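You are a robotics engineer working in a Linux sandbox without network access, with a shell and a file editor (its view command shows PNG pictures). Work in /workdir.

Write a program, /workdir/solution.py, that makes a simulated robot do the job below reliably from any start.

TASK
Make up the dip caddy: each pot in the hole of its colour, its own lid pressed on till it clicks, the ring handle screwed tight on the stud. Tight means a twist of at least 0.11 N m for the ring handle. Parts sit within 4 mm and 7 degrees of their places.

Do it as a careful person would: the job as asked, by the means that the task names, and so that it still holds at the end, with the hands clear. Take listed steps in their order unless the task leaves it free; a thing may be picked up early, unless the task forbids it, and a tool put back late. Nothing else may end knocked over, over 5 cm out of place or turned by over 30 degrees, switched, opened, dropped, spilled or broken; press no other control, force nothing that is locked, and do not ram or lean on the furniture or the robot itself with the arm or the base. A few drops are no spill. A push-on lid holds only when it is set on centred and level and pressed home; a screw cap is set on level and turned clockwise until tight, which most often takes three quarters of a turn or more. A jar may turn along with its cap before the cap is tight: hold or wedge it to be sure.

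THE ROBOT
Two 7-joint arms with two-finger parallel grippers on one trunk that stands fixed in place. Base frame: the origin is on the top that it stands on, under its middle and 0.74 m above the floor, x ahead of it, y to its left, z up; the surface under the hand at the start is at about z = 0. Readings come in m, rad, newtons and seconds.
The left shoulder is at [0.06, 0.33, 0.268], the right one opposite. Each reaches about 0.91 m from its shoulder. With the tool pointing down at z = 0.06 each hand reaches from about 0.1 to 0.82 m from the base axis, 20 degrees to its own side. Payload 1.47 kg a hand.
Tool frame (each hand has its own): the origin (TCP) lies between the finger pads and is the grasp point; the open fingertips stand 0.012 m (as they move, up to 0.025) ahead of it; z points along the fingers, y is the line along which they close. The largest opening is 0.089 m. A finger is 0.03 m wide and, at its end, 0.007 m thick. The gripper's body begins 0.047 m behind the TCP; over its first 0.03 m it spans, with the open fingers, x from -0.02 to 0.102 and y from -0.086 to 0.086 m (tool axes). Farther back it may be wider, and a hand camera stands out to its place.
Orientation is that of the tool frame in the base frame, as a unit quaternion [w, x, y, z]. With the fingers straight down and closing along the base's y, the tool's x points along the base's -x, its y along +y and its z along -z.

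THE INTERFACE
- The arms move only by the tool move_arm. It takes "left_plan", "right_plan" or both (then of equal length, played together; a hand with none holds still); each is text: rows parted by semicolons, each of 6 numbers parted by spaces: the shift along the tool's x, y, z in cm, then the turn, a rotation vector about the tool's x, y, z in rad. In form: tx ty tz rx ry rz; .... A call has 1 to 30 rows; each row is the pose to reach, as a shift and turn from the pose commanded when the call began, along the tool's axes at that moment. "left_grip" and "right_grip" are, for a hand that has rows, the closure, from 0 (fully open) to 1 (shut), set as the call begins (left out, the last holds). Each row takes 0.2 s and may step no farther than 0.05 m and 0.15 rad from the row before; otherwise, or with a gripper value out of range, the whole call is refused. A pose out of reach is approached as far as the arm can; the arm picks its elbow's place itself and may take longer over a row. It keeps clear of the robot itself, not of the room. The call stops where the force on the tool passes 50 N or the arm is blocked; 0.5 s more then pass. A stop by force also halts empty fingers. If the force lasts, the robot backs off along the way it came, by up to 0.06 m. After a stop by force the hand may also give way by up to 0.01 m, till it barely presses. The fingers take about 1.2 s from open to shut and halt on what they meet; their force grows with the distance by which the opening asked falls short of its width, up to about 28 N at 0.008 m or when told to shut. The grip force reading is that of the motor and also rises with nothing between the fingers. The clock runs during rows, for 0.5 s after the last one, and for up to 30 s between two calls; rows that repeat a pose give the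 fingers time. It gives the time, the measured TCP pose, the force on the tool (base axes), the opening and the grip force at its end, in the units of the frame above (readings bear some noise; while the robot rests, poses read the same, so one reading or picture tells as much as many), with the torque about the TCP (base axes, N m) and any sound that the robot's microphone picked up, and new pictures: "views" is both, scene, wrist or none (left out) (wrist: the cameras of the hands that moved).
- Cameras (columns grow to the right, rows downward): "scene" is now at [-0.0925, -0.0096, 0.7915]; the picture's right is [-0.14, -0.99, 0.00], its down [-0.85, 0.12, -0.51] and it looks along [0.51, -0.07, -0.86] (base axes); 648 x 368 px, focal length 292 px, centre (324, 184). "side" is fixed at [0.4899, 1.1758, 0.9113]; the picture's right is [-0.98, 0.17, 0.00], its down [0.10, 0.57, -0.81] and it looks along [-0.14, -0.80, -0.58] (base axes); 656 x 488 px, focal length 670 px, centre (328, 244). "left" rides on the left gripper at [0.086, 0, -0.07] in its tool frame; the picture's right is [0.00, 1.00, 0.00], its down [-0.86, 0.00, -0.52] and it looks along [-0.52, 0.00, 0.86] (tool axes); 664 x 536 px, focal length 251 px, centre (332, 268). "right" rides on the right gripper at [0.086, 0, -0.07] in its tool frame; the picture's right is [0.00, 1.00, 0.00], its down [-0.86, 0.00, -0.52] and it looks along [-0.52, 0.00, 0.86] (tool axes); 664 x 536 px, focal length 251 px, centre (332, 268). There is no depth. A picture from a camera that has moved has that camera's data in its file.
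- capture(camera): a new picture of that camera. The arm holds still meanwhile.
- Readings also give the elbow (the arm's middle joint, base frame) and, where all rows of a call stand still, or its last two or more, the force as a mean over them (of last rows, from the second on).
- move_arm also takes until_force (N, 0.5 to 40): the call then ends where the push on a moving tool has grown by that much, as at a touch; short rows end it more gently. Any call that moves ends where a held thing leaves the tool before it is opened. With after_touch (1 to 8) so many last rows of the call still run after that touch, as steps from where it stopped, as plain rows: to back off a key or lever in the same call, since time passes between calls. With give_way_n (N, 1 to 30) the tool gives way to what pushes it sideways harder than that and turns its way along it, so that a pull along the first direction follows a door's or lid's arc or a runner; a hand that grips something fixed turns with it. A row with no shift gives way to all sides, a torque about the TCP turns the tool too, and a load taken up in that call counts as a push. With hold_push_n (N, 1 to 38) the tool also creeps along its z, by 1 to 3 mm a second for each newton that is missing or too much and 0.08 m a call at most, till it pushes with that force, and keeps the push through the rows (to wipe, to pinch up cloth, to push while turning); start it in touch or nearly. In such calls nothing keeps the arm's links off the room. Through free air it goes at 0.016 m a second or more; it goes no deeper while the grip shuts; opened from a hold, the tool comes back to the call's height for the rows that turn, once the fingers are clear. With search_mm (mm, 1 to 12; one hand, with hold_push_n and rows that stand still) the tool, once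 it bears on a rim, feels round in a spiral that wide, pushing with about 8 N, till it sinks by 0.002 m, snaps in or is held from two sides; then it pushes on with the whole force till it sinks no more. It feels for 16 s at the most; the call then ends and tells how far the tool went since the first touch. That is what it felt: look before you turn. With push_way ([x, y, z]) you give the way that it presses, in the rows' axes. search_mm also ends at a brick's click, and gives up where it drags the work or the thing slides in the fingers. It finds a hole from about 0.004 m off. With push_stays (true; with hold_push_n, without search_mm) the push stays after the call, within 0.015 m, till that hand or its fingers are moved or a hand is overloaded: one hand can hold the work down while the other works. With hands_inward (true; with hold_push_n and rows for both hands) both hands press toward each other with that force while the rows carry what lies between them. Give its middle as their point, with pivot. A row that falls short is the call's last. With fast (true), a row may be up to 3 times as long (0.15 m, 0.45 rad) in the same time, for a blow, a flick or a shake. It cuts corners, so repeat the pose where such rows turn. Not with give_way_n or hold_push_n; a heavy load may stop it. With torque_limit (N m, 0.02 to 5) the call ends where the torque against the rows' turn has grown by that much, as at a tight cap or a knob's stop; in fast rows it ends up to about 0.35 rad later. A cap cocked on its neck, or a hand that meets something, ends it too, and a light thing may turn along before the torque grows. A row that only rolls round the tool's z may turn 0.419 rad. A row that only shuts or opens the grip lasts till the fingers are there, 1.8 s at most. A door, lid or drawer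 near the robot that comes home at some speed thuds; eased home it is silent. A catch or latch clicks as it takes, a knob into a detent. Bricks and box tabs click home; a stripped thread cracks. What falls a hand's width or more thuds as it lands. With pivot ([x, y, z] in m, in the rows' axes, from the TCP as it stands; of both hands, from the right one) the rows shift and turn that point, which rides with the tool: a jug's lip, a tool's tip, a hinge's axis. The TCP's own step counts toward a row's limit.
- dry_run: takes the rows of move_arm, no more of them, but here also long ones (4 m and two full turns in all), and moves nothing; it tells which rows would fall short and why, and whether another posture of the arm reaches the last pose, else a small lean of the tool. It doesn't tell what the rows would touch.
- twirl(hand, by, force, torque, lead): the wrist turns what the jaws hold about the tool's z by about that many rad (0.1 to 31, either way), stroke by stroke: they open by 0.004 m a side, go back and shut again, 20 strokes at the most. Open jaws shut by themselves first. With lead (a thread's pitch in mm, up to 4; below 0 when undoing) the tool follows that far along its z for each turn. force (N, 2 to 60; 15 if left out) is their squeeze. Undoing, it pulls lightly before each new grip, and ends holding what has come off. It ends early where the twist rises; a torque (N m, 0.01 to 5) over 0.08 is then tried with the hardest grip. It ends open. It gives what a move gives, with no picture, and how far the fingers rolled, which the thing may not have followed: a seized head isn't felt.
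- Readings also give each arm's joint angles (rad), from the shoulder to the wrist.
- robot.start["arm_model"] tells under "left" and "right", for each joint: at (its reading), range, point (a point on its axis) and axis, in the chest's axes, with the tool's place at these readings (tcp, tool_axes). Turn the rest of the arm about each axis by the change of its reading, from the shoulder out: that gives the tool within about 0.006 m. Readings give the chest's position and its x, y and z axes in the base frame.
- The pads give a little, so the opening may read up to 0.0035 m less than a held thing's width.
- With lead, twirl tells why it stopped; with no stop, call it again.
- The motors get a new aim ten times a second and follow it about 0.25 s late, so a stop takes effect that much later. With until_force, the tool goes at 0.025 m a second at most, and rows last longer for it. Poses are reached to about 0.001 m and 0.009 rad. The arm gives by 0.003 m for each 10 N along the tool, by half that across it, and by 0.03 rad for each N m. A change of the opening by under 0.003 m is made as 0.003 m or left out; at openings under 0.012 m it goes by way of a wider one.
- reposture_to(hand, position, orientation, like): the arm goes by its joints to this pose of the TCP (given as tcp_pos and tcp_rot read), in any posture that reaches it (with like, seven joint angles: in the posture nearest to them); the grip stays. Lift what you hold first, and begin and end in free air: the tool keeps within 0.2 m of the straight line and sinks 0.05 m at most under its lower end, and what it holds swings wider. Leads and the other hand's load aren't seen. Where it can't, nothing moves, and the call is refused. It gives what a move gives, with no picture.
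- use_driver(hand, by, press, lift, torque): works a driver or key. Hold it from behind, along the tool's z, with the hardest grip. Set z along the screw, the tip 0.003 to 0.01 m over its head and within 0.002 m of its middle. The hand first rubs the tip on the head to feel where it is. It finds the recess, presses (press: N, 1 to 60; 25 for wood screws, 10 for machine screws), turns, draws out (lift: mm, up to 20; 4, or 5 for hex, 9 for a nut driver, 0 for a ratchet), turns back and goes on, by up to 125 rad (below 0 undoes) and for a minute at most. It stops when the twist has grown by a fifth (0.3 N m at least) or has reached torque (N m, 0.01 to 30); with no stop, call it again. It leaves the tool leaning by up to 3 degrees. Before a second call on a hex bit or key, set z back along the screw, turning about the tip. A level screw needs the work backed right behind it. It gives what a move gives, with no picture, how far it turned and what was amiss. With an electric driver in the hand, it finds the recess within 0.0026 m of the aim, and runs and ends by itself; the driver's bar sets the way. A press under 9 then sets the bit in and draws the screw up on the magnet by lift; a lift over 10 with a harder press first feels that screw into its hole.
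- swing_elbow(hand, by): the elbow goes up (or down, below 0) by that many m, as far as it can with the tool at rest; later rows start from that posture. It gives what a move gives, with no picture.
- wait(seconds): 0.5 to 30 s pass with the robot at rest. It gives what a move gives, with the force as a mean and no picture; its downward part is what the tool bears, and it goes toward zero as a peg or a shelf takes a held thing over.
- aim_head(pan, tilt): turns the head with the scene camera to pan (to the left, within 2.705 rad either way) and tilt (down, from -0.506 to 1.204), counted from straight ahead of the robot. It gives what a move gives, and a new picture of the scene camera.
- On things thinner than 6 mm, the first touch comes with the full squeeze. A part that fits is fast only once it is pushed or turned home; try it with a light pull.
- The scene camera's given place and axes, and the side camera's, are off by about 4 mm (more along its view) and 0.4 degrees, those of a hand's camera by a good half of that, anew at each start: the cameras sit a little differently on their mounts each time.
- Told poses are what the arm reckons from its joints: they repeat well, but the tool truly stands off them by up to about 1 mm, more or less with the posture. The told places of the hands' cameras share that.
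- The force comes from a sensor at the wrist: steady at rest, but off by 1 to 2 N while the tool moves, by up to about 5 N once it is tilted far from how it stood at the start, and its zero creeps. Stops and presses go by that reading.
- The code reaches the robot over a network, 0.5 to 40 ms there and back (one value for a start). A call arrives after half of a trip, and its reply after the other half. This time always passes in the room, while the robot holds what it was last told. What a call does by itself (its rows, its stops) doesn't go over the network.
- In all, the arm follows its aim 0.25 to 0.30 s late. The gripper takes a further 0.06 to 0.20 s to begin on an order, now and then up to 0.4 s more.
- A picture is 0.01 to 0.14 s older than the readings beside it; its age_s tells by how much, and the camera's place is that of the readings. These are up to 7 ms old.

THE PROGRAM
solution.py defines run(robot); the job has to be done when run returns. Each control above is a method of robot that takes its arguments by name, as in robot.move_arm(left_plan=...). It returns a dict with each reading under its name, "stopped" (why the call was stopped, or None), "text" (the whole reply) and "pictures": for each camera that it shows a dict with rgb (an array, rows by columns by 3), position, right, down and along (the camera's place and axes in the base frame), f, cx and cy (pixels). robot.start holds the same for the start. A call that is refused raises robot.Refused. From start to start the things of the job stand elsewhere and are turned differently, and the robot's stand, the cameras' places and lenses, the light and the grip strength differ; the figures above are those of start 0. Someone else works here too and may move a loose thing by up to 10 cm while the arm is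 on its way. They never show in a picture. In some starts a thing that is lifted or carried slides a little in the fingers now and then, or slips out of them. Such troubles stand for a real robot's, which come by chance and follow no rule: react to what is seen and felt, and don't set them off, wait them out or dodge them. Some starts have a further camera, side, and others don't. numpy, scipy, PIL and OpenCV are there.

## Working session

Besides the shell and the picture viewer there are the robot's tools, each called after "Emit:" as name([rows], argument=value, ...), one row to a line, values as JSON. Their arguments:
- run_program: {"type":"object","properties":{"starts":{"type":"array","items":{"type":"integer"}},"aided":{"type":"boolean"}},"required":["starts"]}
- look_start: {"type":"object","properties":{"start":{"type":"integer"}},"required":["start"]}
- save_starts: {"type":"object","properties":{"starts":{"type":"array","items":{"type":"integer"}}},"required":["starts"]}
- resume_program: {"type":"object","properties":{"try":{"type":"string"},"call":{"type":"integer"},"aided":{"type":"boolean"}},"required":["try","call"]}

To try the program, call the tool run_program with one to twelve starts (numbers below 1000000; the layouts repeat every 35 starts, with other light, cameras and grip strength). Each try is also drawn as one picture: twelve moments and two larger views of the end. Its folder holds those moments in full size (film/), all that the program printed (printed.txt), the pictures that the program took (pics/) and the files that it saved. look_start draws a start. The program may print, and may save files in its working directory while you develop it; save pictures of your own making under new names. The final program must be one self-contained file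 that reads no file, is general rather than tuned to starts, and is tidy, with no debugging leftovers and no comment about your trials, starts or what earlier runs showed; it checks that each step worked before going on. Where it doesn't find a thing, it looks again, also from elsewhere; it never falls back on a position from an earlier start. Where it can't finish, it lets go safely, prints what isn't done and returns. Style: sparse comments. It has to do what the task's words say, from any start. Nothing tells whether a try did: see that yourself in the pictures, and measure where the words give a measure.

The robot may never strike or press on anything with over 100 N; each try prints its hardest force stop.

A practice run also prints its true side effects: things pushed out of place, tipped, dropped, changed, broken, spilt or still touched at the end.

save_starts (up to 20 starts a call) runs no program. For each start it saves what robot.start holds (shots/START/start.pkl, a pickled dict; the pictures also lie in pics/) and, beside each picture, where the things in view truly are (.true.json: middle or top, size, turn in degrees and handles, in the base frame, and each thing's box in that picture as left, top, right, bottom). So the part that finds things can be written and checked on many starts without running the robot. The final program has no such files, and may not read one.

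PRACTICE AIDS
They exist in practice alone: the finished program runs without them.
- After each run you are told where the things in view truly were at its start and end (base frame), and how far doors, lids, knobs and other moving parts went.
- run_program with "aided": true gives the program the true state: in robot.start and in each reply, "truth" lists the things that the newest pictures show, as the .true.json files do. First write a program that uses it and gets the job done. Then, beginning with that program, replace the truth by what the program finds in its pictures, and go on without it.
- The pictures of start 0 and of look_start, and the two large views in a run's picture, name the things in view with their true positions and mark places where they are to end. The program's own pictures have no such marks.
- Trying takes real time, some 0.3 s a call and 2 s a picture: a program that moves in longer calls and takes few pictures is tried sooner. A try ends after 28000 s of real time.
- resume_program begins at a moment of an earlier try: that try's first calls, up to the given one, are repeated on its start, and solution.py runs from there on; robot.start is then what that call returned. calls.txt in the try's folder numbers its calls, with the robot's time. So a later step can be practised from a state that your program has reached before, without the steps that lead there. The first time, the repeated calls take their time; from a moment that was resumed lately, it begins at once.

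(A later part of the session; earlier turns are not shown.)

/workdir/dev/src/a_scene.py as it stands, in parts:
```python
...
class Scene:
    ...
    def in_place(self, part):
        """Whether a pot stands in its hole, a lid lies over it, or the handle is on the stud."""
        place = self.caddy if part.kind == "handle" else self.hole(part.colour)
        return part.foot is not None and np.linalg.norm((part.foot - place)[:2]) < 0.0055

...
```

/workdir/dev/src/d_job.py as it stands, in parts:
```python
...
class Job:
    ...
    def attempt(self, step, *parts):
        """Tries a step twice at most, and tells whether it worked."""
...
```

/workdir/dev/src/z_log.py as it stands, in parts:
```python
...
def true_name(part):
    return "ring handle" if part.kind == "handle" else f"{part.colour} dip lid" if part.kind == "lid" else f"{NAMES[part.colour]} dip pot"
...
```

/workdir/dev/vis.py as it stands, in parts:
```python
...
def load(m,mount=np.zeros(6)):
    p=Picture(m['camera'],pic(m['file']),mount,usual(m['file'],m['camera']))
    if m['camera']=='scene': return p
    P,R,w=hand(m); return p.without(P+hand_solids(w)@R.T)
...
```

```bash
cd /workdir && python3 - <<'E'
import cv2,glob,numpy as np,json
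for f in sorted(glob.glob('runs/062_start1053/pics/*.json')):
    d=json.load(open(f)); n=f.split('/')[-1]
    p=np.array(d['position'])
    if np.hypot(p[0]-.245,p[1]-.072)<.16 and p[2]<.3: print(n,np.round(p,3))
print(d.keys())
E
grep -n "" runs/062_start1053/calls.txt | sed -n '140,400p' | awk '{print $2,$4}' | uniq -c -f1 | head -120 | tr '\n' ';'
```

```text
044_right.json [ 0.164 -0.065  0.219]
048_right.json [ 0.237 -0.033  0.18 ]
067_left.json [ 0.249 -0.073  0.239]
073_left.json [0.186 0.103 0.156]
092_left.json [0.357 0.024 0.175]
127_left.json [0.274 0.027 0.174]
421_right.json [ 0.221 -0.034  0.184]
427_right.json [ 0.223 -0.035  0.181]
445_right.json [0.209 0.075 0.148]
451_right.json [0.197 0.058 0.181]
530_right.json [ 0.31  -0.     0.147]
536_right.json [ 0.3   -0.015  0.18 ]
556_right.json [0.286 0.068 0.184]
562_right.json [0.287 0.067 0.18 ]
591_right.json [0.325 0.138 0.2  ]
597_right.json [0.19  0.131 0.088]
612_right.json [ 0.197 -0.007  0.276]
dict_keys(['position', 'right', 'down', 'along', 'f', 'cx', 'cy', 'age_s'])
      1 221.2 capture;      2 240.5 dry_run;      3 242.6 move_arm;      1 251.7 capture;      3 257.8 move_arm;      1 260.9 dry_run;      1 263.7 move_arm;      1 263.7 capture;      3 268.8 move_arm;      1 271.0 capture;      2 272.3 dry_run;      1 275.2 move_arm;      1 275.2 capture;      3 281.1 move_arm;      1 283.6 dry_run;      1 286.6 move_arm;      1 286.6 capture;      3 292.1 move_arm;      1 294.1 capture;      1 295.1 dry_run;      1 297.1 move_arm;      1 297.1 capture;      1 297.2 dry_run;      1 299.4 move_arm;      1 299.4 capture;      1 299.6 dry_run;      1 301.9 move_arm;      1 301.9 capture;      1 302.1 dry_run;      1 304.2 move_arm;      1 304.3 capture;      1 304.4 dry_run;      1 306.2 move_arm;      1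 306.3 dry_run;      2 313.1 move_arm;      1 314.5 capture;      1 314.6 dry_run;      1 317.6 move_arm;      1 317.7 capture;      1 317.8 dry_run;      1 320.4 move_arm;      1 320.4 capture;      1 320.5 dry_run;      1 323.5 move_arm;      1 323.6 capture;      1 323.6 dry_run;      1 325.6 move_arm;      1 327.2 aim_head;      1 327.2 capture;      1 346.5 dry_run;      1 352.1 move_arm;      1 352.2 capture;      1 352.3 dry_run;      1 354.5 move_arm;      1 354.5 capture;      1 354.6 dry_run;      1 356.9 move_arm;      1 356.9 capture;      1 357.0 dry_run;      1 359.2 move_arm;      1 359.2 capture;      1 359.4 dry_run;      1 361.6 move_arm;      1 361.6 dry_run;      1 367.2 move_arm;      1 367.3 capture;      1 367.4 dry_run;      1 369.7 move_arm;      1 369.8 capture;      1 369.9 dry_run;      1 372.1 move_arm;      1 372.1 capture;      1 372.2 dry_run;      1 374.4 move_arm;      1 374.5 capture;      1 374.6 dry_run;      1 377.6 move_arm;      1 378.9 aim_head;      1 378.9 capture;      1 401.7 dry_run;      1 406.9 move_arm;      1 407.0 capture;      1 407.1 dry_run;      1 409.7 move_arm;      1 409.7 capture;      1 409.8 dry_run;      1 412.4 move_arm;      1 412.5 capture;      1 412.6 dry_run;      1 415.2 move_arm;      1 415.2 capture;      1 415.4 dry_run;      1 418.0 move_arm;      1 418.0 dry_run;      1 424.1 move_arm;      1 424.1 capture;      1 424.2 dry_run;      1 427.4 move_arm;      1 427.4 capture;      1 427.6 dry_run;      1 430.3 move_arm;      1 430.4 capture;      1 430.5 dry_run;      1 433.9 move_arm;      1 433.9 capture;      1 434.0 dry_run;      1 437.4 move_arm;      1 438.8 aim_head;      1 438.8 capture;      2 457.9 dry_run;      2 460.2 move_arm;      1 462.1 capture;      2 464.3 dry_run;      1 466.8 move_arm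;      1 466.9 capture;      2 468.9 dry_run;      1 472.3 move_arm;      1 472.4 capture;      4 477.9 move_arm;      3 481.8 dry_run;
```

```bash
cd /workdir && cmp solution.py dev/final_v4.py && echo same && python3 - <<'E'
import cv2,glob,numpy as np,json,os
out=[]
P=np.array([.245,.072,.022])
for f in sorted(glob.glob('runs/062_start1053/pics/*.json')):
    d=json.load(open(f)); n=os.path.basename(f)
    if int(n[:3])<130: continue
    p=np.array(d['position']); A=np.c_[d['right'],d['down'],d['along']]
    s=(P-p)@A
    if s[2]>0 and np.linalg.norm(s)<.3:
        uv=np.array([d['cx'],d['cy']])+d['f']*s[:2]/s[2]
        if 40<uv[0]<620 and 20<uv[1]<440: out.append((n,uv,np.linalg.norm(s)))
print([(n,uv.round(),round(r,2)) for n,uv,r in out])
ims=[]
for n,uv,r in sorted(out,key=lambda o:o[2])[:6]:
    im=cv2.imread('runs/062_start1053/pics/'+n.replace('.json','.png')); cv2.putText(im,n[:-5],(5,25),0,.8,(255,0,0),2); ims.append(im)
while len(ims)<6: ims.append(ims[0]*0)
cv2.imwrite('dev/m.jpg',np.vstack([np.hstack(ims[:3]),np.hstack(ims[3:])]))
E
```

```text
same
[('178_left.json', array([229., 380.]), np.float64(0.28)), ('182_left.json', array([230., 375.]), np.float64(0.28)), ('187_left.json', array([582., 284.]), np.float64(0.26)), ('193_left.json', array([304., 342.]), np.float64(0.22)), ('198_left.json', array([307., 343.]), np.float64(0.22)), ('451_right.json', array([405.,  24.]), np.float64(0.17)), ('556_right.json', array([267., 150.]), np.float64(0.17)), ('562_right.json', array([265., 149.]), np.float64(0.16)), ('582_right.json', array([289., 384.]), np.float64(0.23)), ('597_right.json', array([109.,  60.]), np.float64(0.1)), ('605_right.json', array([263., 270.]), np.float64(0.28)), ('609_right.json', array([269., 270.]), np.float64(0.28))]
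```

View /workdir/dev/m.jpg

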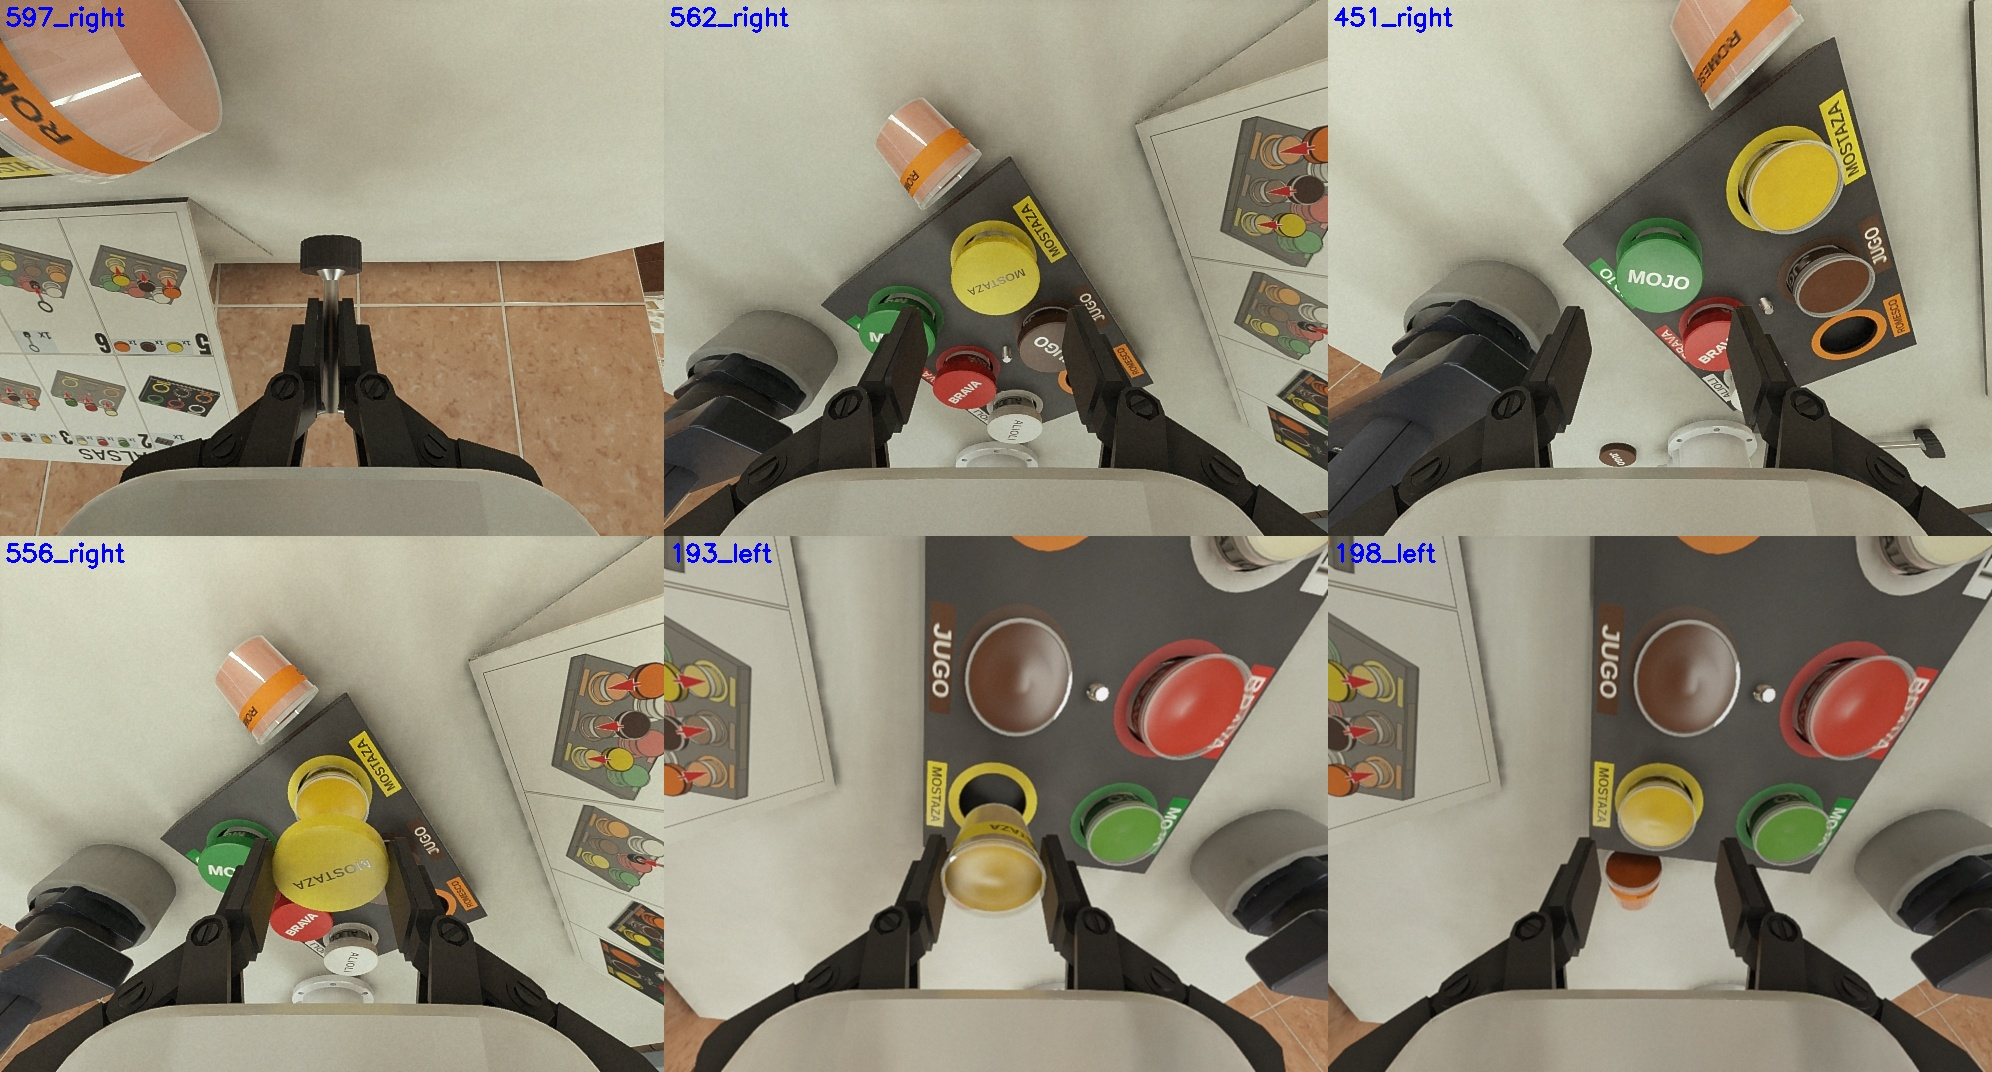

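```bash
cd /workdir && cat dev/build.py; cat dev/src/x_truth.py dev/src/y_debug.py dev/src/z_log.py; ls dev; cat dev/sum.sh
```

```text
import sys,re
mode=sys.argv[1]
parts={'log':['a_scene','b_vision','c_motion','d_job','y_debug','z_log'],'final':['a_scene','b_vision','c_motion','d_job']}[mode]
src=''.join(open(f'/workdir/dev/src/{p}.py').read() for p in parts)
if mode=='final':
    src=re.sub(r'(?m)^ *self\.trace\(f?".*\n','',src).replace('    def trace(self, *what):\n        pass\n\n','')
if len(sys.argv)>2: src+=open(sys.argv[2]).read()
open('/workdir/solution.py','w').write(src); compile(src,'solution.py','exec'); print(mode,len(src.splitlines()),'lines')


import json, time
NAMES = dict(zip(COLOURS, "garlic hot herb almond gravy mustard".split()))
def true_name(part):
    return "ring handle" if part.kind == "handle" else f"{part.colour} dip lid" if part.kind == "lid" else f"{NAMES[part.colour]} dip pot"
def true_foot(t, part):
    c = np.array(t["centre"], float)
    if part.kind != "handle":
        return c - UP * part.height / 2, 0.0, False
    if t["tilt"] > 45:
        yaw = np.radians(t["yaw"] - 90)
        ax = unit(yaw) * np.cos(HANDLE_DROOP) - UP * np.sin(HANDLE_DROOP)
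        return c - 0.063 * ax + UP * (0.0158 - 0.0177), yaw, True
    return c - 0.063 * UP, np.radians(t["yaw"]), False

class Eyes:
    def __init__(self, link, scene):
        self.link, self.scene, self.truth = link, scene, {}
    def shot(self, camera, arm=None):
        import inspect
        r = self.link.call("capture", camera=camera)
        seen = {t["name"]: t for t in r["truth"]}
        self.truth.update(seen)
        st = inspect.stack()
        part = next((f.frame.f_locals[k] for f in st for k in ("part", "pot", "lid", "handle") if isinstance(f.frame.f_locals.get(k), Part)), None)
        with open("meta.jsonl", "a") as f:
            f.write(json.dumps(dict(camera=camera, tag=st[2].function, part=str(arm.load if arm and arm.load else part), held=bool(arm and arm.load), truth=self.truth, seen=list(seen),
                readings={k: v for k, v in self.link.readings.items() if k.startswith(("left_", "right_", "clock"))})) + "\n")
        return seen
    def look(self, arm): return self.shot(arm.name, arm)
    def look_down(self):
        self.link.call("aim_head", pan=0.0, tilt=1.15)
        return self.shot("scene")
    def take_stock(self, pictures):
        self.check_caddy(None)
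        self.scene.holes = dict(zip(COLOURS, HOLES))
        t = self.truth["leaflet"]; self.scene.leaflet = np.r_[t["centre"][:2], np.radians(t["yaw"] + 90)]
        for part in self.scene.parts:
            if not part.placed and true_name(part) in self.truth:
                part.foot, part.yaw, part.lying = true_foot(self.truth[true_name(part)], part)
    def calibrate(self, arm, pictures): pass
    def check_caddy(self, picture):
        t = self.truth["black dip caddy"]; self.scene.set_caddy(np.r_[t["centre"][:2], np.radians(t["yaw"] + 90)])
    def find(self, part, picture):
        if true_name(part) not in picture:
            part.foot = None; return False
        for p in self.scene.parts:
            if p is part or (p.foot is not None and not p.placed and true_name(p) in picture):
                yaw = p.yaw
                p.foot, p.yaw, p.lying = true_foot(picture[true_name(p)], p)
                if p.kind == "handle" and not p.lying: p.yaw = yaw + wrap(2 * (p.yaw - yaw)) / 2
        return True
    def check_load(self, arm, picture):
        t = picture.get(true_name(arm.load))
        if t is None: raise Trouble("load not seen")
        new = (true_foot(t, arm.load)[0] - arm.position) @ arm.axes
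        d = new - arm.load_foot
        if np.linalg.norm(d) > 0.003 or t["tilt"] not in (0, 1, 2, 96, 97): dbg("   load shifted", arm.load, (d * 1000).round(1), "tilt", t["tilt"])
        arm.load_foot = new


import time as _t
_T0 = _t.time()
def dbg(*a):
    with open("log.txt", "a") as f: print(*a, file=f)
def _trace(self, what, arm, v):
    dbg(f"   {self.link.readings['clock']:.0f} {what} {v:.4f} F {arm.read('force')} M {arm.read('moment')}")
Job.trace = _trace
def _note(self, trouble):
    dbg(f"TROUBLE {self.link.readings['clock']:.0f} s: {trouble}")
Job.note = _note
_grab = Job.grab
def _grab2(self, part, grasp):
    ok = _grab(self, part, grasp)
    p = grasp.arm.to_polar(grasp.state)
    dbg(f"{self.link.readings['clock']:.0f} took {part} {grasp.arm.name} r {p[0]:.2f} twist {np.degrees(p[3]):.0f} pitch {np.degrees(p[4]):.0f} w {grasp.arm.width} dry {Arm.dry} real {_t.time() - _T0:.0f}")
    return ok
Job.grab = _grab2
Arm.dry = 0
_reh = Arm.rehearse
def _rehearse(self, *paths):
    Arm.dry += 1
    o = _reh(self, *paths)
    if o:
        p = self.to_polar(paths[-1][-1])
        open("dry.txt", "a").write(f"{self.link.readings['clock']:.0f} {self.name} r {p[0]:.2f} b {np.degrees(p[1]):.0f} z {p[2]:.2f} tw {np.degrees(p[3]):.0f} p {np.degrees(p[4]):.0f} {o[29:]}\n")
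    return o
Arm.rehearse = _rehearse
_call = Link.call
def _call2(self, control, **a):
    try: r = _call(self, control, **a)
    except Trouble as t:
        dbg("   REFUSED", t, str(a)[:300]); raise
    for n in ("left", "right"):
        if f"{n}_plan" in a or a.get("hand") == n: open("moves.txt", "a").write(f"{r['clock']:.1f} {n} rows {a.get(n + '_plan', '').count(';') + 1} tcp {r[n + '_tcp_pos']} q {r[n + '_joint angles']} elbow {r[n + '_elbow']} F {r[n + '_force']} w {r[n + '_width']} {r['stopped'] or ''}\n")
    if r.get("heard") and r["heard"] != "snap" or (r.get("stopped") and "asked" not in r["stopped"]): dbg("   !!", self.readings["clock"], control, r.get("heard"), r.get("stopped"))
    return r
Link.call = _call2
_travel = Arm.travel
def _travel2(self, path, retrace=True):
    try: _travel(self, path, retrace)
    except Blocked as b:
        p = self.to_polar(path[-1]); dbg(f"   BLOCKED {self.link.readings['clock']:.0f} {b} goal r {p[0]:.2f} b {np.degrees(p[1]):.0f} z {p[2]:.2f} tw {np.degrees(p[3]):.0f} p {np.degrees(p[4]):.0f}"); raise
Arm.travel = _travel2
_feel = Arm.feel_load
def _feel2(self):
    if self.load and self.width < self.width_asked + 0.001:
        dbg("   LOST", self.load, self.position.round(3), self.width)
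    _feel(self)
Arm.feel_load = _feel2


import json, inspect
NAMES = dict(zip(COLOURS, "garlic hot herb almond gravy mustard".split()))
TRUTH = {}
def true_name(part):
    return "ring handle" if part.kind == "handle" else f"{part.colour} dip lid" if part.kind == "lid" else f"{NAMES[part.colour]} dip pot"
def true_foot(part):
    t = TRUTH.get(true_name(part))
    if t is None: return None
    c = np.array(t["centre"], float)
    if part.kind != "handle":
        return c - part.axis * part.height / 2
    if t["tilt"] > 45:
        ax = unit(np.radians(t["yaw"] - 90)) * np.cos(HANDLE_DROOP) - UP * np.sin(HANDLE_DROOP)
        return c - 0.063 * ax + UP * (0.0158 - 0.0177)
    return c - 0.063 * UP
def _err(part, foot):
    f = true_foot(part)
    return "" if f is None or foot is None else f"err {((foot - f) * 1e3).round(1)} tilt {TRUTH[true_name(part)]['tilt']}"
_call3 = Link.call
def _call4(self, control, **a):
    r = _call3(self, control, **a)
    if control == "capture":
        seen = {t["name"]: t for t in r.get("truth") or []}
        TRUTH.update(seen)
        st = inspect.stack()
        names = [f.function for f in st]
        part = next((f.frame.f_locals[k] for f in st for k in ("part", "pot", "lid", "handle") if isinstance(f.frame.f_locals.get(k), Part)), None)
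        arm = next((f.frame.f_locals["arm"] for f in st if "arm" in f.frame.f_locals), None) if a["camera"] != "scene" else None
        with open("meta.jsonl", "a") as f:
            f.write(json.dumps(dict(camera=a["camera"], tag=next(n for n in names if hasattr(Job, n) and n != "call").replace("view_caddy", "calibrate").replace("watch_caddy", "aim"), part=str(arm.load if arm and arm.load else part), held=bool(arm and arm.load), truth=TRUTH, seen=list(seen),
                readings={k: v for k, v in self.readings.items() if k.startswith(("left_", "right_", "clock"))})) + "\n")
    return r
Link.call = _call4
_look = Eyes.look
def _look2(self, arm):
    before = arm.load and arm.load_foot
    p = _look(self, arm)
    if arm.load: dbg(f"   load {arm.load} moved {((arm.load_foot - before) * 1e3).round(1)}", _err(arm.load, arm.position + arm.axes @ arm.load_foot))
    return p
Eyes.look = _look2
_find = Eyes.find
def _find2(self, part, picture):
    before = part.foot
    ok = _find(self, part, picture)
    dbg(f"   find {part} {ok}", part.foot.round(4) if ok else "", f"moved {((part.foot - before) * 1e3).round(1)}" if ok and before is not None else "", _err(part, part.foot) if ok else "")
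    return ok
Eyes.find = _find2
_stock = Eyes.take_stock
def _stock2(self, pictures):
    _stock(self, pictures)
    dbg(f"STOCK {self.link.readings['clock']:.0f} pics {len(pictures)} caddy {self.scene.caddy.round(4)} leaflet {None if self.scene.leaflet is None else self.scene.leaflet.round(3)} missing {[str(p) for p in self.scene.parts if p.foot is None]}")
    for p in self.scene.parts: dbg("     ", p, None if p.foot is None else p.foot.round(4), _err(p, p.foot))
    dbg("      holes", {k: tuple(map(float, v)) for k, v in self.scene.holes.items()}, "mounts", {k: (v * 1e3).round(1).tolist() for k, v in self.mounts.items()})
Eyes.take_stock = _stock2
_check = Eyes.check_caddy
def _check2(self, picture):
    a = self.anchor
    ok = _check(self, picture)
    if not ok: dbg("   WARN caddy gone?")
    if a is not self.anchor: dbg("   WARN anchor moved", ((self.anchor - a) * 1e3).round(1))
    t = TRUTH.get("black dip caddy")
    dbg("   caddy", ((self.scene.caddy - self.anchor) * 1e3).round(1), "" if t is None else f"err {((self.scene.caddy[:2] - t['centre'][:2]) * 1e3).round(1)}")
    return ok
Eyes.check_caddy = _check2
import pickle, os
_attempt = Job.attempt
def _attempt2(self, step, *parts):
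    if parts:
        r, self.link.robot = self.link.robot, None
        v, self.viewpoints = self.viewpoints, None
        self.link.readings.pop("pictures", None)
        os.makedirs("states", exist_ok=True)
        def flat(o): return {k: x for k, x in vars(o).items() if k not in ("link", "scene")}
        sc = self.scene
        pickle.dump(dict(parts=[vars(p) for p in sc.parts], scene={k: getattr(sc, k) for k in ("caddy", "holes", "leaflet")}, eyes=flat(self.eyes),
                         arms=[{k: x for k, x in flat(a).items() if k != "load"} for a in self.arms]),
                    open(f"states/{self.link.readings['clock']:06.1f}_{parts[0].colour}_{parts[0].kind}.pkl", "wb"))
        self.link.robot, self.viewpoints = r, v
    return _attempt(self, step, *parts)
Job.attempt = _attempt2
def restored(robot, file):
    job, s = Job(robot), pickle.load(open(file, "rb"))
    for p, v in zip(job.scene.parts, s["parts"]): vars(p).update(v)
    vars(job.scene).update(s["scene"]); vars(job.eyes).update(s["eyes"])
    for a, v in zip(job.arms, s["arms"]): vars(a).update(v)
    return job
base0.py
build.py
cam.py
data.py
errs.py
final_v1.py
final_v2.py
final_v3.py
final_v4.py
geo.py
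h0.npy
held.pkl
heldh.pkl
lay.py
layouts.png
ld.py
lint.py
m.jpg
m.png
m2.jpg
mont.py
mounts.pkl
replay.py
scenes0.jpg
scenes1.jpg
scenes2.jpg
sheet.py
src
src_bak1
src_bak10
src_bak2
src_bak3
src_bak4
src_bak5
src_bak6
src_bak7
src_bak8
src_bak9
sum.sh
vis.py
#!/bin/bash
# usage: sum.sh 014
for d in $(ls -d /workdir/runs/$1_* | sort -t t -k3 -n); do echo "== $(basename $d): $(tail -1 $d/printed.txt | cut -c1-150) | $(grep took $d/log.txt | tail -1 | grep -o 'dry.*')"; grep "TROUBLE\|BLOCKED\|LOST\|!!\|shifted\|WARN" $d/log.txt | cut -c1-${2:-170} | head -${3:-8}; done
```

```bash
cd /workdir && cat > /tmp/extra_stop.py <<'E'


_note3 = Job.note
def _note4(self, trouble):
    _note3(self, trouble)
    p = self.scene.pots["orange"]
    dbg("   orange", p.foot, p.lying, np.degrees(p.yaw), TRUTH.get(true_name(p)))
    if "no hand can take" in str(trouble):
        _note4.n = getattr(_note4, "n", 0) + 1
        if _note4.n == 2: raise SystemExit
Job.note = _note4
def run(robot):
    try: Job(robot).run()
    except SystemExit: pass
E
python3 dev/build.py log /tmp/extra_stop.py
```

```text
log 1953 lines
```

Emit:
run_program(starts=[1053], aided=true)

```text
start 1053: the program ran to its end; ended at 682 s after 428 calls; force stops 0; side effects: none; picture: runs/063_start1053/film.png
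truly, at the start (base frame, m): black dip caddy middle [0.207, -0.091, 0.019], turned 96.0 degrees; garlic dip pot middle [0.138, 0.183, 0.02], turned -63.0 degrees; hot dip pot middle [0.314, 0.097, 0.02], turned 158.0 degrees; herb dip pot middle [0.452, 0.155, 0.02], turned -120.0 degrees; almond dip pot middle [0.231, 0.101, 0.02], turned -89.0 degrees; gravy dip pot middle [0.021, -0.091, 0.02], turned -164.0 degrees; mustard dip pot middle [0.315, 0.245, 0.02], turned 36.0 degrees; white dip lid middle [0.022, -0.198, 0.005], turned -70.0 degrees; red dip lid middle [0.483, -0.462, 0.005], turned -100.0 degrees; green dip lid middle [0.188, -0.345, 0.005], turned -99.0 degrees; orange dip lid middle [0.028, -0.489, 0.005], turned -80.0 degrees; brown dip lid middle [-0.074, -0.287, 0.005], turned -104.0 degrees; yellow dip lid middle [0.203, -0.538, 0.005], turned 54.0 degrees; ring handle middle [0.269, -0.442, 0.01], turned -96.0 degrees; leaflet middle [0.474, -0.178, 0.133], turned -85.0 degrees
truly, at the end (base frame, m): black dip caddy middle [0.207, -0.091, 0.019], turned 95.0 degrees; garlic dip pot middle [0.171, -0.173, 0.026], turned -4.0 degrees; hot dip pot middle [0.161, -0.095, 0.026], turned 98.0 degrees; herb dip pot middle [0.155, -0.017, 0.026], turned 180.0 degrees; almond dip pot middle [0.258, -0.167, 0.026], turned -111.0 degrees; gravy dip pot middle [0.251, -0.088, 0.026], turned -127.0 degrees; mustard dip pot middle [0.242, -0.009, 0.026], turned -1.0 degrees; white dip lid middle [0.171, -0.173, 0.044], turned -106.0 degrees; red dip lid middle [0.161, -0.095, 0.044], turned 39.0 degrees; green dip lid middle [0.155, -0.017, 0.044], turned -40.0 degrees; orange dip lid middle [0.258, -0.167, 0.044], turned 60.0 degrees; brown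 dip lid middle [0.251, -0.088, 0.044], turned 81.0 degrees; yellow dip lid middle [0.242, -0.009, 0.044], turned 174.0 degrees; ring handle middle [0.207, -0.091, 0.088], turned -84.0 degrees
The caddy is made up.
```

```bash
cd /workdir && bash dev/sum.sh 063; grep -n "took\|orange" runs/063_start1053/log.txt | head -40; cat dev/replay.py; head -c 1500 dev/vis.py
```

```text
== 063_start1053: The caddy is made up. | dry 84 real 784
5:      the orange pot [ 0.2296  0.1001 -0.    ] err [-1.4 -0.9 -0. ] tilt 0
11:      the orange lid [ 0.0279 -0.4902  0.    ] err [-0.1 -1.2  0. ] tilt 0
15:      holes {'yellow': (0.044, 0.08), 'brown': (0.044, 0.0), 'orange': (0.044, -0.08), 'green': (-0.044, 0.08), 'red': (-0.044, 0.0), 'white': (-0.044, -0.08)} mounts {'left': [2.7, -1.2, -5.7, 0.5, -4.4, -3.1], 'right': [1.5, -2.1, -0.8, 3.4, -5.8, 4.2], 'scene': [2.1, 1.0, -1.0, -1.7, 4.9, -0.7]}
17:110 took the white pot left r 0.17 twist 3 pitch -12 w 0.0477 dry 20 real 136
24:135 took the red pot left r 0.34 twist -17 pitch 0 w 0.0477 dry 23 real 170
31:161 took the green pot left r 0.43 twist -6 pitch 0 w 0.0477 dry 26 real 205
37:   find the orange pot True [0.2301 0.1005 0.    ] moved [0.4 0.5 0. ] err [-0.9 -0.5  0. ] tilt 0
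38:185 took the orange pot left r 0.29 twist -6 pitch 0 w 0.0477 dry 29 real 238
39:   load the orange pot moved [ 0.  -0.1  0.4] err [-1.4 -0.7 -0.2] tilt 0
43:   find the orange pot True [ 0.2589 -0.1662  0.006 ] moved [ 0.2 -0.3  0. ] err [-1.1 -0.2  0. ] tilt 0
45:209 took the brown pot left r 0.42 twist 5 pitch 0 w 0.0471 dry 32 real 272
52:231 took the yellow pot left r 0.27 twist 4 pitch 0 w 0.0477 dry 35 real 303
59:254 took the white lid left r 0.53 twist 19 pitch 24 w 0.0549 dry 41 real 339
68:301 took the red lid right r 0.44 twist -73 pitch 0 w 0.0549 dry 50 real 407
77:338 took the green lid right r 0.13 twist 7 pitch -24 w 0.0549 dry 54 real 468
85:   find the orange lid True [ 0.0277 -0.4897 -0.    ] moved [-0.2  0.5 -0. ] err [-0.3 -0.7 -0. ] tilt 0
86:377 took the orange lid right r 0.16 twist -4 pitch -12 w 0.0552 dry 58 real 527
87:   load the orange lid moved [-0.6  0.9 -0.2] err [-0.2 -0.3  0.4] tilt 0
91:   find the orange lid True [ 0.2594 -0.1668  0.041 ] moved [-0.5 -0.1  0. ] err [-0.6  0.2  0. ] tilt 0
95:421 took the brown lid right r 0.14 twist -27 pitch -24 w 0.0555 dry 67 real 596
104:466 took the yellow lid right r 0.25 twist -4 pitch 0 w 0.0552 dry 74 real 665
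113:505 took the ring handle right r 0.25 twist 20 pitch 0 w 0.0081 dry 78 real 720
116:530 took the ring handle right r 0.55 twist -2 pitch 55 w 0.0081 dry 81 real 753
119:554 took the ring handle right r 0.49 twist 42 pitch 0 w 0.0056 dry 84 real 784
# offline replay of Eyes on aided runs
exec(open('/workdir/dev/vis.py').read())
import collections
class FL:
    def call(s,c,**k): return {'pictures':{k.get('camera'):pic(s.m['file'])}} if c=='capture' else {}
class FA:
    def __init__(s,m,load=None):
        s.name=m['camera']; s.position,s.axes,s.width=hand(m); a=s.axes; h=np.arctan2(a[0,1],-a[1,1]); s.state=np.r_[s.position,h,np.arctan2(a[:,2]@unit(h),-a[2,2])]
        s.load=load; s.load_pitch=s.state[4]; s.load_spin=0
E_=collections.defaultdict(list); rng=np.random.default_rng(0)
def replay(d):
    M=metas(d); sc=Scene(); L=FL(); ey=Eyes(L,sc); name=os.path.basename(d)
    def look(m,arm=None):
        L.m=m; return ey.look_down(0) if m['camera']=='scene' else ey.look(arm or FA(m))
    S=[m for m in M if m['tag']=='survey'][:9]; C=[m for m in M if m['tag']=='calibrate']; P=[look(m) for m in S]; t0=time.time()
    ey.locate_caddy(P); PC=[look(m) for m in C]
    for c in ('right','left','scene'):
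        try: ey.calibrate(c,PC+P)
        except Trouble as t: print(name,t)
    ey.read_collars(PC+P); ey.locate_leaflet(PC+P); ey.take_stock(PC+P); T=S[-1]; t=T['truth']['leaflet']
    E_['leaflet'].append((sc.leaflet-np.r_[t['centre'][:2],np.radians(t['yaw']+90)])*1e3); E_['time'].append([time.time()-t0])
    for c,h in zip(COLOURS,HOLES):
        if np.linalg.norm(sc.hole(c)-to_world(tpose(T),h,HOLE_FLOOR))>.005: print(name,'HOLE',c)
    for p in sc.parts:
        if tn(p) not in T['truth']: print(name,p,'no truth',p.foot); continue
        f=tfoot(T,str(p))
        if p.foot is None: print(name,p,'MISSING',f.round(2)); continue
        e=(p.foot-f)*1e3; E_['stock',p.kind].append(e)
        if np.linalg.norm(e)>6: print(name,p,'stock err',e.round(),f.round(2))
    part={str(p):p for p in sc.parts}; cnt=collections.Counter()
    for m in M:
        if m['tag'] in('survey','calibrate'): continue
        cnt[m['tag'],m['part']]+=1
        if cnt[m['tag'],m['part']]>3: continue
        p=part[m['part']]; f=tfoot(m); t=m['truth'][tn(p)]; tag=m['tag']
        for q in sc.parts:
            if q is not p and tn(q) in m['truth'] and (q.foot is None or np.linalg.norm(q.foot-tfoot(m,str(q)))>.01): q.foot=tfoot(m,str(q))
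        if m['held']:
            arm=FA(m,p); p.lying=t.get('tilt',0)>45; arm.load_spin=arm.state[3]-np.radians(t.get('yaw',0)-90*p.lying); p.foot=None
            d0=unit(arm.state[3])*rng.normal()*.0015+UP*rng.normal()*.0005; arm.load_foot=lf0=(f+d0-arm.position)@arm.axes; pc=look(m,arm); est=arm.position+arm.axes@arm.load_foot
            loc=lambda v:np.array([v@unit(arm.state[3]),v@arm.axes[:,1],v[2]])*1e3
            if arm.load_foot is lf0: E_['load unseen',tag,p.kind].append([0]); est=f
            else: E_['load',tag,p.kind].append(loc(est-f))
            if np.linalg.norm(est-f)>.003: print(name,p,tag,'load err',loc(est-f).round(1),m['file'][-14:])
            if tag=='aim':
                try: ey.check_caddy(pc)
                except Trouble as tr: print(name,tr,m['file'][-14:])
                tt,te={'pot':lambda:(to_world(tpose(m),HOLES[COLOURS.index(p.colour)],0),sc.hole(p.colour)),'lid':lambda:(tfoot(m,f'the {p.colour} pot'),sc.pots[p.colour].foot),'handle':lambda:(np.r_[tpose(m)[:2],0],np.r_[sc.caddy[:2],0])}[p.kind]()
                e=loc((te-est)-(tt-f))[:2]; E_['aim',p.kind].append(e)
                if np.linalg.norm(e)>2.5: print(name,p,'aim err',e.round(1),m['file'][-14:])
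            p.foot=f.copy()
        else:
            pc=look(m)
            if tag!='grab':
                p.foot=f+np.r_[rng.normal(size=2)*.001,0]
                try: ey.check_caddy(pc)
                except Trouble as tr: print(name,tr,m['file'][-14:])
            elif p.kind=='handle' and not p.lying: p.foot=f+np.r_[rng.normal(size=2)*.002,0]
            if not ey.find(p,pc): print(name,p,tag,'NOT FOUND',m['file'][-14:],tn(p) in m['seen']); p.foot=f; p.missed_at.clear(); continue
            e=(p.foot-f)*1e3; E_[tag,p.kind].append(e)
            if np.linalg.norm(e[:2])>3: print(name,p,tag,'err',e.round(1),m['file'][-14:])
            p.done=tag!='grab'
_fit=fit
def fit(*a):
    r=_fit(*a); fn=sys._getframe(1); n=fn.f_code.co_name
    if n=='fit_caddy' and fn.f_back.f_code.co_name=='check_caddy' or n=='calibrate': MT[n].append(r[1])
    if n=='look': MT[n,fn.f_locals['load'].kind,len(MT)*0+(fn.f_locals['arm'].state[2]>.14)].append(r[1])
    return r
MT=collections.defaultdict(list)
for d in eval('RUNS['+sys.argv[1]+']'): replay(d)
for k,v in MT.items(): print('match',k,np.percentile(v,[0,5,25,50,95]).round(2))
for k,v in E_.items(): v=np.array(v); print(k,len(v),'med',np.median(v,0).round(1),'sd',v.std(0).round(1),'max',abs(v).max(0).round(1))
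import sys,warnings; sys.path.insert(0,'/workdir/dev')
from data import *
for _p in ('a_scene','b_vision','c_motion'): exec(compile(open(f'/workdir/dev/src/{_p}.py').read(),_p,'exec'))
def tpose(m):
    t=m['truth']['black dip caddy']; return np.r_[t['centre'][:2],np.radians(t['yaw']+90)]
def hand(m):
    c=m['camera']; r=m['readings']; return np.array(r[c+'_tcp_pos']),Rot.from_quat(np.roll(r[c+'_tcp_rot'],-1)).as_matrix(),r[c+'_width']
def show(p,outs=(),scale=1):
    im=cv2.resize((np.nan_to_num(p.rgb,nan=.2)*170).clip(0,255).astype(np.uint8),None,fx=scale,fy=scale,interpolation=cv2.INTER_CUBIC)[...,::-1].copy()
    for o in outs:
        for u in p.project(o[:,:3]):
            if abs(u).max()<3000: cv2.circle(im,(int((u[0]+.5)*scale*8-4),int((u[1]+.5)*scale*8-4)),6,(255,0,255),-1,cv2.LINE_AA,3)
    return im
_US={}
def usual(f,cam):
    d=os.path.dirname(f)
    if (d,cam) not in _US:
        fs=sorted((g for g in glob.glob(d+f'/*_{cam}.png') if not os.path.basename(g).startswith('000')),key=lambda g:int(os.path.basename(g).split('_')[0]))
        _US[d,cam]=Picture(cam,pic(fs[1] if cam=='scene' and len(fs)>1 else fs[0]),np.zeros(6)).table
    return _US[d,cam]
def load(m,mount=np.zeros(6)):
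    p=Picture(m['camera'],pic(m['file']),mount,usual(m['file'],m['camera']))
    if m['camera']=='scene': return p
    P,R,w=hand(m); return p.without(P+hand_solids(w)@R.T)
def tfoot(m,name=None):
    part=name or m['part']; t=m['truth'][tn(part)]; k=part.split()[-1]; c=np.array(t['cen
```

```bash
cd /workdir && cat > /tmp/extra_stop.py <<'E'


def run(robot):
    job = Job(robot)
    p = job.scene.pots["orange"]
    p.upset = True
    job.attempt(job.get_bearings)
    dbg("   orange", p.foot, p.lying, np.degrees(p.yaw), TRUTH.get(true_name(p)))
    for q in job.scene.pots.values():
        if job.scene.in_place(q): q.done = True
    job.attempt(job.seat_pot, p)
    dbg("   orange", p.foot, p.lying, np.degrees(p.yaw), TRUTH.get(true_name(p)))
    print(p.done)
E
python3 dev/build.py log /tmp/extra_stop.py
```

```text
log 1952 lines
```

Emit:
resume_program(try="062_start1053", call=140, aided=true)

```text
start 1053: the program ran to its end; ended at 345 s after 61 calls; force stops 0; side effects: none; picture: runs/064_start1053/film.png
truly, at the start (base frame, m): black dip caddy middle [0.207, -0.091, 0.019], turned 96.0 degrees; garlic dip pot middle [0.138, 0.183, 0.02], turned -63.0 degrees; hot dip pot middle [0.314, 0.097, 0.02], turned 158.0 degrees; herb dip pot middle [0.452, 0.155, 0.02], turned -120.0 degrees; almond dip pot middle [0.231, 0.101, 0.02], turned -89.0 degrees; gravy dip pot middle [0.021, -0.091, 0.02], turned -164.0 degrees; mustard dip pot middle [0.315, 0.245, 0.02], turned 36.0 degrees; white dip lid middle [0.022, -0.198, 0.005], turned -70.0 degrees; red dip lid middle [0.483, -0.462, 0.005], turned -100.0 degrees; green dip lid middle [0.188, -0.345, 0.005], turned -99.0 degrees; orange dip lid middle [0.028, -0.489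, 0.005], turned -80.0 degrees; brown dip lid middle [-0.074, -0.287, 0.005], turned -104.0 degrees; yellow dip lid middle [0.203, -0.538, 0.005], turned 54.0 degrees; ring handle middle [0.269, -0.442, 0.01], turned -96.0 degrees; leaflet middle [0.474, -0.178, 0.133], turned -85.0 degrees
truly, at the end (base frame, m): black dip caddy middle [0.207, -0.091, 0.019], turned 96.0 degrees; garlic dip pot middle [0.172, -0.174, 0.026], turned -4.0 degrees; hot dip pot middle [0.163, -0.095, 0.026], turned 98.0 degrees; herb dip pot middle [0.156, -0.016, 0.026], turned 180.0 degrees; almond dip pot middle [0.245, 0.072, 0.022], turned -157.0 degrees; gravy dip pot middle [0.021, -0.091, 0.02], turned -164.0 degrees; mustard dip pot middle [0.315, 0.245, 0.02], turned 36.0 degrees; white dip lid middle [0.022, -0.198, 0.005], turned -70.0 degrees; red dip lid middle [0.483, -0.462, 0.005], turned -100.0 degrees; green dip lid middle [0.188, -0.345, 0.005], turned -99.0 degrees; orange dip lid middle [0.028, -0.489, 0.005], turned -80.0 degrees; brown dip lid middle [-0.074, -0.287, 0.005], turned -104.0 degrees; yellow dip lid middle [0.203, -0.538, 0.005], turned 54.0 degrees; ring handle middle [0.269, -0.442, 0.01], turned -96.0 degrees
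False
```

```bash
cd /workdir && cat runs/064_start1053/log.txt | cut -c1-420; ls runs/064_start1053 runs/064_start1053/states; cat runs/064_start1053/dry.txt; cat dev/data.py
```

```text
STOCK 304 pics 15 caddy [ 0.2066 -0.091   0.0986] leaflet [ 0.478 -0.177  0.092] missing []
      the white pot [ 0.1714 -0.1753  0.006 ] err [-0.6 -1.3  0. ] tilt 0
      the red pot [ 0.1619 -0.0955  0.006 ] err [-1.1 -0.5  0. ] tilt 0
      the green pot [ 0.1553 -0.0163  0.006 ] err [-0.7 -0.3  0. ] tilt 0
      the orange pot [0.2413 0.0902 0.0193] err [-0.2 -1.3 -0.2] tilt 82
      the brown pot [ 0.0206 -0.0909 -0.    ] err [-0.4  0.1 -0. ] tilt 0
      the yellow pot [ 0.314  0.245 -0.   ] err [-1. -0. -0.] tilt 0
      the white lid [ 0.022  -0.1983  0.    ] err [-0.  -0.3  0. ] tilt 0
      the red lid [ 0.4836 -0.4623 -0.    ] err [ 0.6 -0.3 -0. ] tilt 0
      the green lid [ 0.1876 -0.3455  0.    ] err [-0.4 -0.5  0. ] tilt 0
      the orange lid [ 0.0277 -0.4909  0.    ] err [-0.3 -1.9  0. ] tilt 0
      the brown lid [-0.076  -0.2881 -0.    ] err [-2.  -1.1 -0. ] tilt 0
      the yellow lid [ 0.202  -0.5402 -0.    ] err [-1.  -2.2 -0. ] tilt 0
      the ring handle [ 0.3309 -0.4494  0.0158] err [-0.3 -0.9  0. ] tilt 97
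      holes {'yellow': (0.044, 0.08), 'brown': (0.044, 0.0), 'orange': (0.044, -0.08), 'green': (-0.044, 0.08), 'red': (-0.044, 0.0), 'white': (-0.044, -0.08)} mounts {'left': [2.7, -0.8, -5.8, 0.7, -5.0, -3.5], 'right': [1.5, -2.2, -1.0, 4.1, -5.4, 2.6], 'scene': [2.0, 1.0, -0.9, -2.1, 4.8, -2.4]}
   orange [0.24133168 0.09024577 0.01925871] True 280.0486174923085 {'name': 'almond dip pot', 'centre': [0.245, 0.072, 0.022], 'size': [0.049, 0.049, 0.04], 'yaw': -157.0, 'tilt': 82, 'foot_top_z': [-0.014, 0.058]}
TROUBLE 304 s: no hand can take the orange pot
TROUBLE 345 s: no hand can take the orange pot
   orange [0.24133168 0.09024577 0.01925871] True 280.0486174923085 {'name': 'almond dip pot', 'centre': [0.245, 0.072, 0.022], 'size': [0.049, 0.049, 0.04], 'yaw': -157.0, 'tilt': 82, 'foot_top_z': [-0.014, 0.058]}
runs/064_start1053:
calls.txt
film
film.png
log.txt
meta.jsonl
moves.txt
pics
printed.txt
solution.py
states

runs/064_start1053/states:
0303.8_orange_pot.pkl
import json, glob, os, numpy as np, cv2
from scipy.spatial.transform import Rotation as Rot
def pic(f):
    p=json.load(open(f[:-4]+'.json')); p['rgb']=cv2.imread(f)[...,::-1].copy(); return p
def metas(d):
    M=[json.loads(l) for l in open(d+'/meta.jsonl')]
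    files=sorted((f for f in glob.glob(d+'/pics/*.png') if not os.path.basename(f).startswith('000')),key=lambda f:int(os.path.basename(f).split('_')[0]))
    k=0
    for m in M:
        c=m['camera']
        while True:
            f=files[k]; k+=1
            if not f.endswith(c+'.png'): continue
            if c=='scene': break
            R=Rot.from_quat(np.roll(m['readings'][c+'_tcp_rot'],-1)).as_matrix()
            if np.linalg.norm(np.array(json.load(open(f[:-4]+'.json'))['position'])-m['readings'][c+'_tcp_pos']-R@[.086,0,-.07])<.008: break
        m['file']=f; m['tag']=m['tag'].replace('reach_for','grab')
    return M
RUNS=sorted(glob.glob('/workdir/runs/01[1-4]_*')); NEW=sorted(d for d in glob.glob('/workdir/runs/0[2-9]*_*') if os.path.exists(d+'/states'))
if __name__=='__main__':
    import collections
    for d in RUNS:
        m=metas(d); print(os.path.basename(d),len(m),end='; ')
    print(collections.Counter((x['tag'],x['held']) for x in m)); print(json.load(open(m[0]['file'][:-4]+'.json'))); print(m[20]['truth']['ring handle'])
N=dict(zip('white red green orange brown yellow'.split(),'garlic hot herb almond gravy mustard'.split()))
def tn(p):
    _,c,k=str(p).split(); return 'ring handle' if k=='handle' else f'{c} dip lid' if k=='lid' else f'{N[c]} dip pot'cat: runs/064_start1053/dry.txt: No such file or directory
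```

```bash
cd /workdir && grep -H "LOST" runs/*/log.txt | sed 's#runs/##; s#/log.txt:##' | cut -c1-120; echo; grep -H "slipped" runs/*/printed.txt | sed 's#runs/##; s#/printed.txt:##'; echo; grep -L "made up" runs/0[3-6]*/printed.txt | sed 's#runs/##; s#/printed.txt##' | tr '\n' ' '
```

```text
014_start30   LOST the yellow lid [ 0.275 -0.4    0.086] 0.0481
015_start7   LOST the white lid [ 0.352 -0.178  0.083] 0.048
026_start25   LOST the white pot [0.371 0.194 0.105] 0.0431
028_start109   LOST the orange pot [0.375 0.112 0.102] 0.0443
032_start123   LOST the green pot [0.484 0.394 0.104] 0.0444
034_start126   LOST the yellow pot [0.328 0.267 0.119] 0.0448
034_start134   LOST the green lid [ 0.259 -0.28   0.095] 0.048
036_start142   LOST the ring handle [ 0.124 -0.523  0.087] 0.0
039_start141   LOST the white pot [0.32  0.258 0.094] 0.0448
039_start146   LOST the green pot [0.284 0.169 0.121] 0.0444
043_start147   LOST the orange pot [0.355 0.4   0.099] 0.0444
044_start116   LOST the red pot [0.23  0.148 0.091] 0.0444
044_start116   LOST the yellow pot [ 0.373 -0.343  0.092] 0.0444
045_start155   LOST the ring handle [0.345 0.085 0.09 ] 0.0
051_start2007   LOST the brown pot [0.194 0.074 0.119] 0.044
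059_start2034   LOST the orange pot [0.376 0.098 0.102] 0.0448
059_start2034   LOST the yellow pot [0.324 0.029 0.119] 0.0448
059_start4103   LOST the ring handle [ 0.363 -0.072  0.091] 0.0

012_start3139 s: the green pot slipped out of the fingers
013_start12291 s: the green lid slipped out of the fingers
038_start1010143 s: the red pot slipped out of the fingers
038_start1010266 s: the orange pot slipped out of the fingers
038_start1010902 s: the ring handle slipped out of the fingers
046_start1013420 s: the brown lid slipped out of the fingers
046_start1015179 s: the orange pot slipped out of the fingers
046_start1015554 s: the ring handle slipped out of the fingers
046_start1016198 s: the orange pot slipped out of the fingers
046_start1016347 s: the orange pot slipped out of the fingers
046_start1018425 s: the brown lid slipped out of the fingers
046_start1018650 s: the ring handle slipped out of the fingers
046_start1020606 s: the ring handle slipped out of the fingers
046_start1022163 s: the green pot slipped out of the fingers
052_start1032472 s: the ring handle slipped out of the fingers
061_start1041333 s: the green lid slipped out of the fingers
062_start1052208 s: the brown pot slipped out of the fingers
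062_start1053186 s: the orange pot slipped out of the fingers
062_start1058226 s: the yellow pot slipped out of the fingers
062_start1058586 s: the ring handle slipped out of the fingers

033_start110 034_start134 035_start134 037_start137 037_start139 037_start140 037_start144 038_start1009 038_start1010 039_start140 039_start141 039_start144 039_start146 040_start1009 041_start1009 042_start1009 043_start136 043_start138 043_start140 043_start143 043_start144 043_start147 044_start105 044_start110 044_start116 044_start121 044_start127 044_start132 046_start1016 052_start1024 060_start4042 062_start1053 064_start1053 
```

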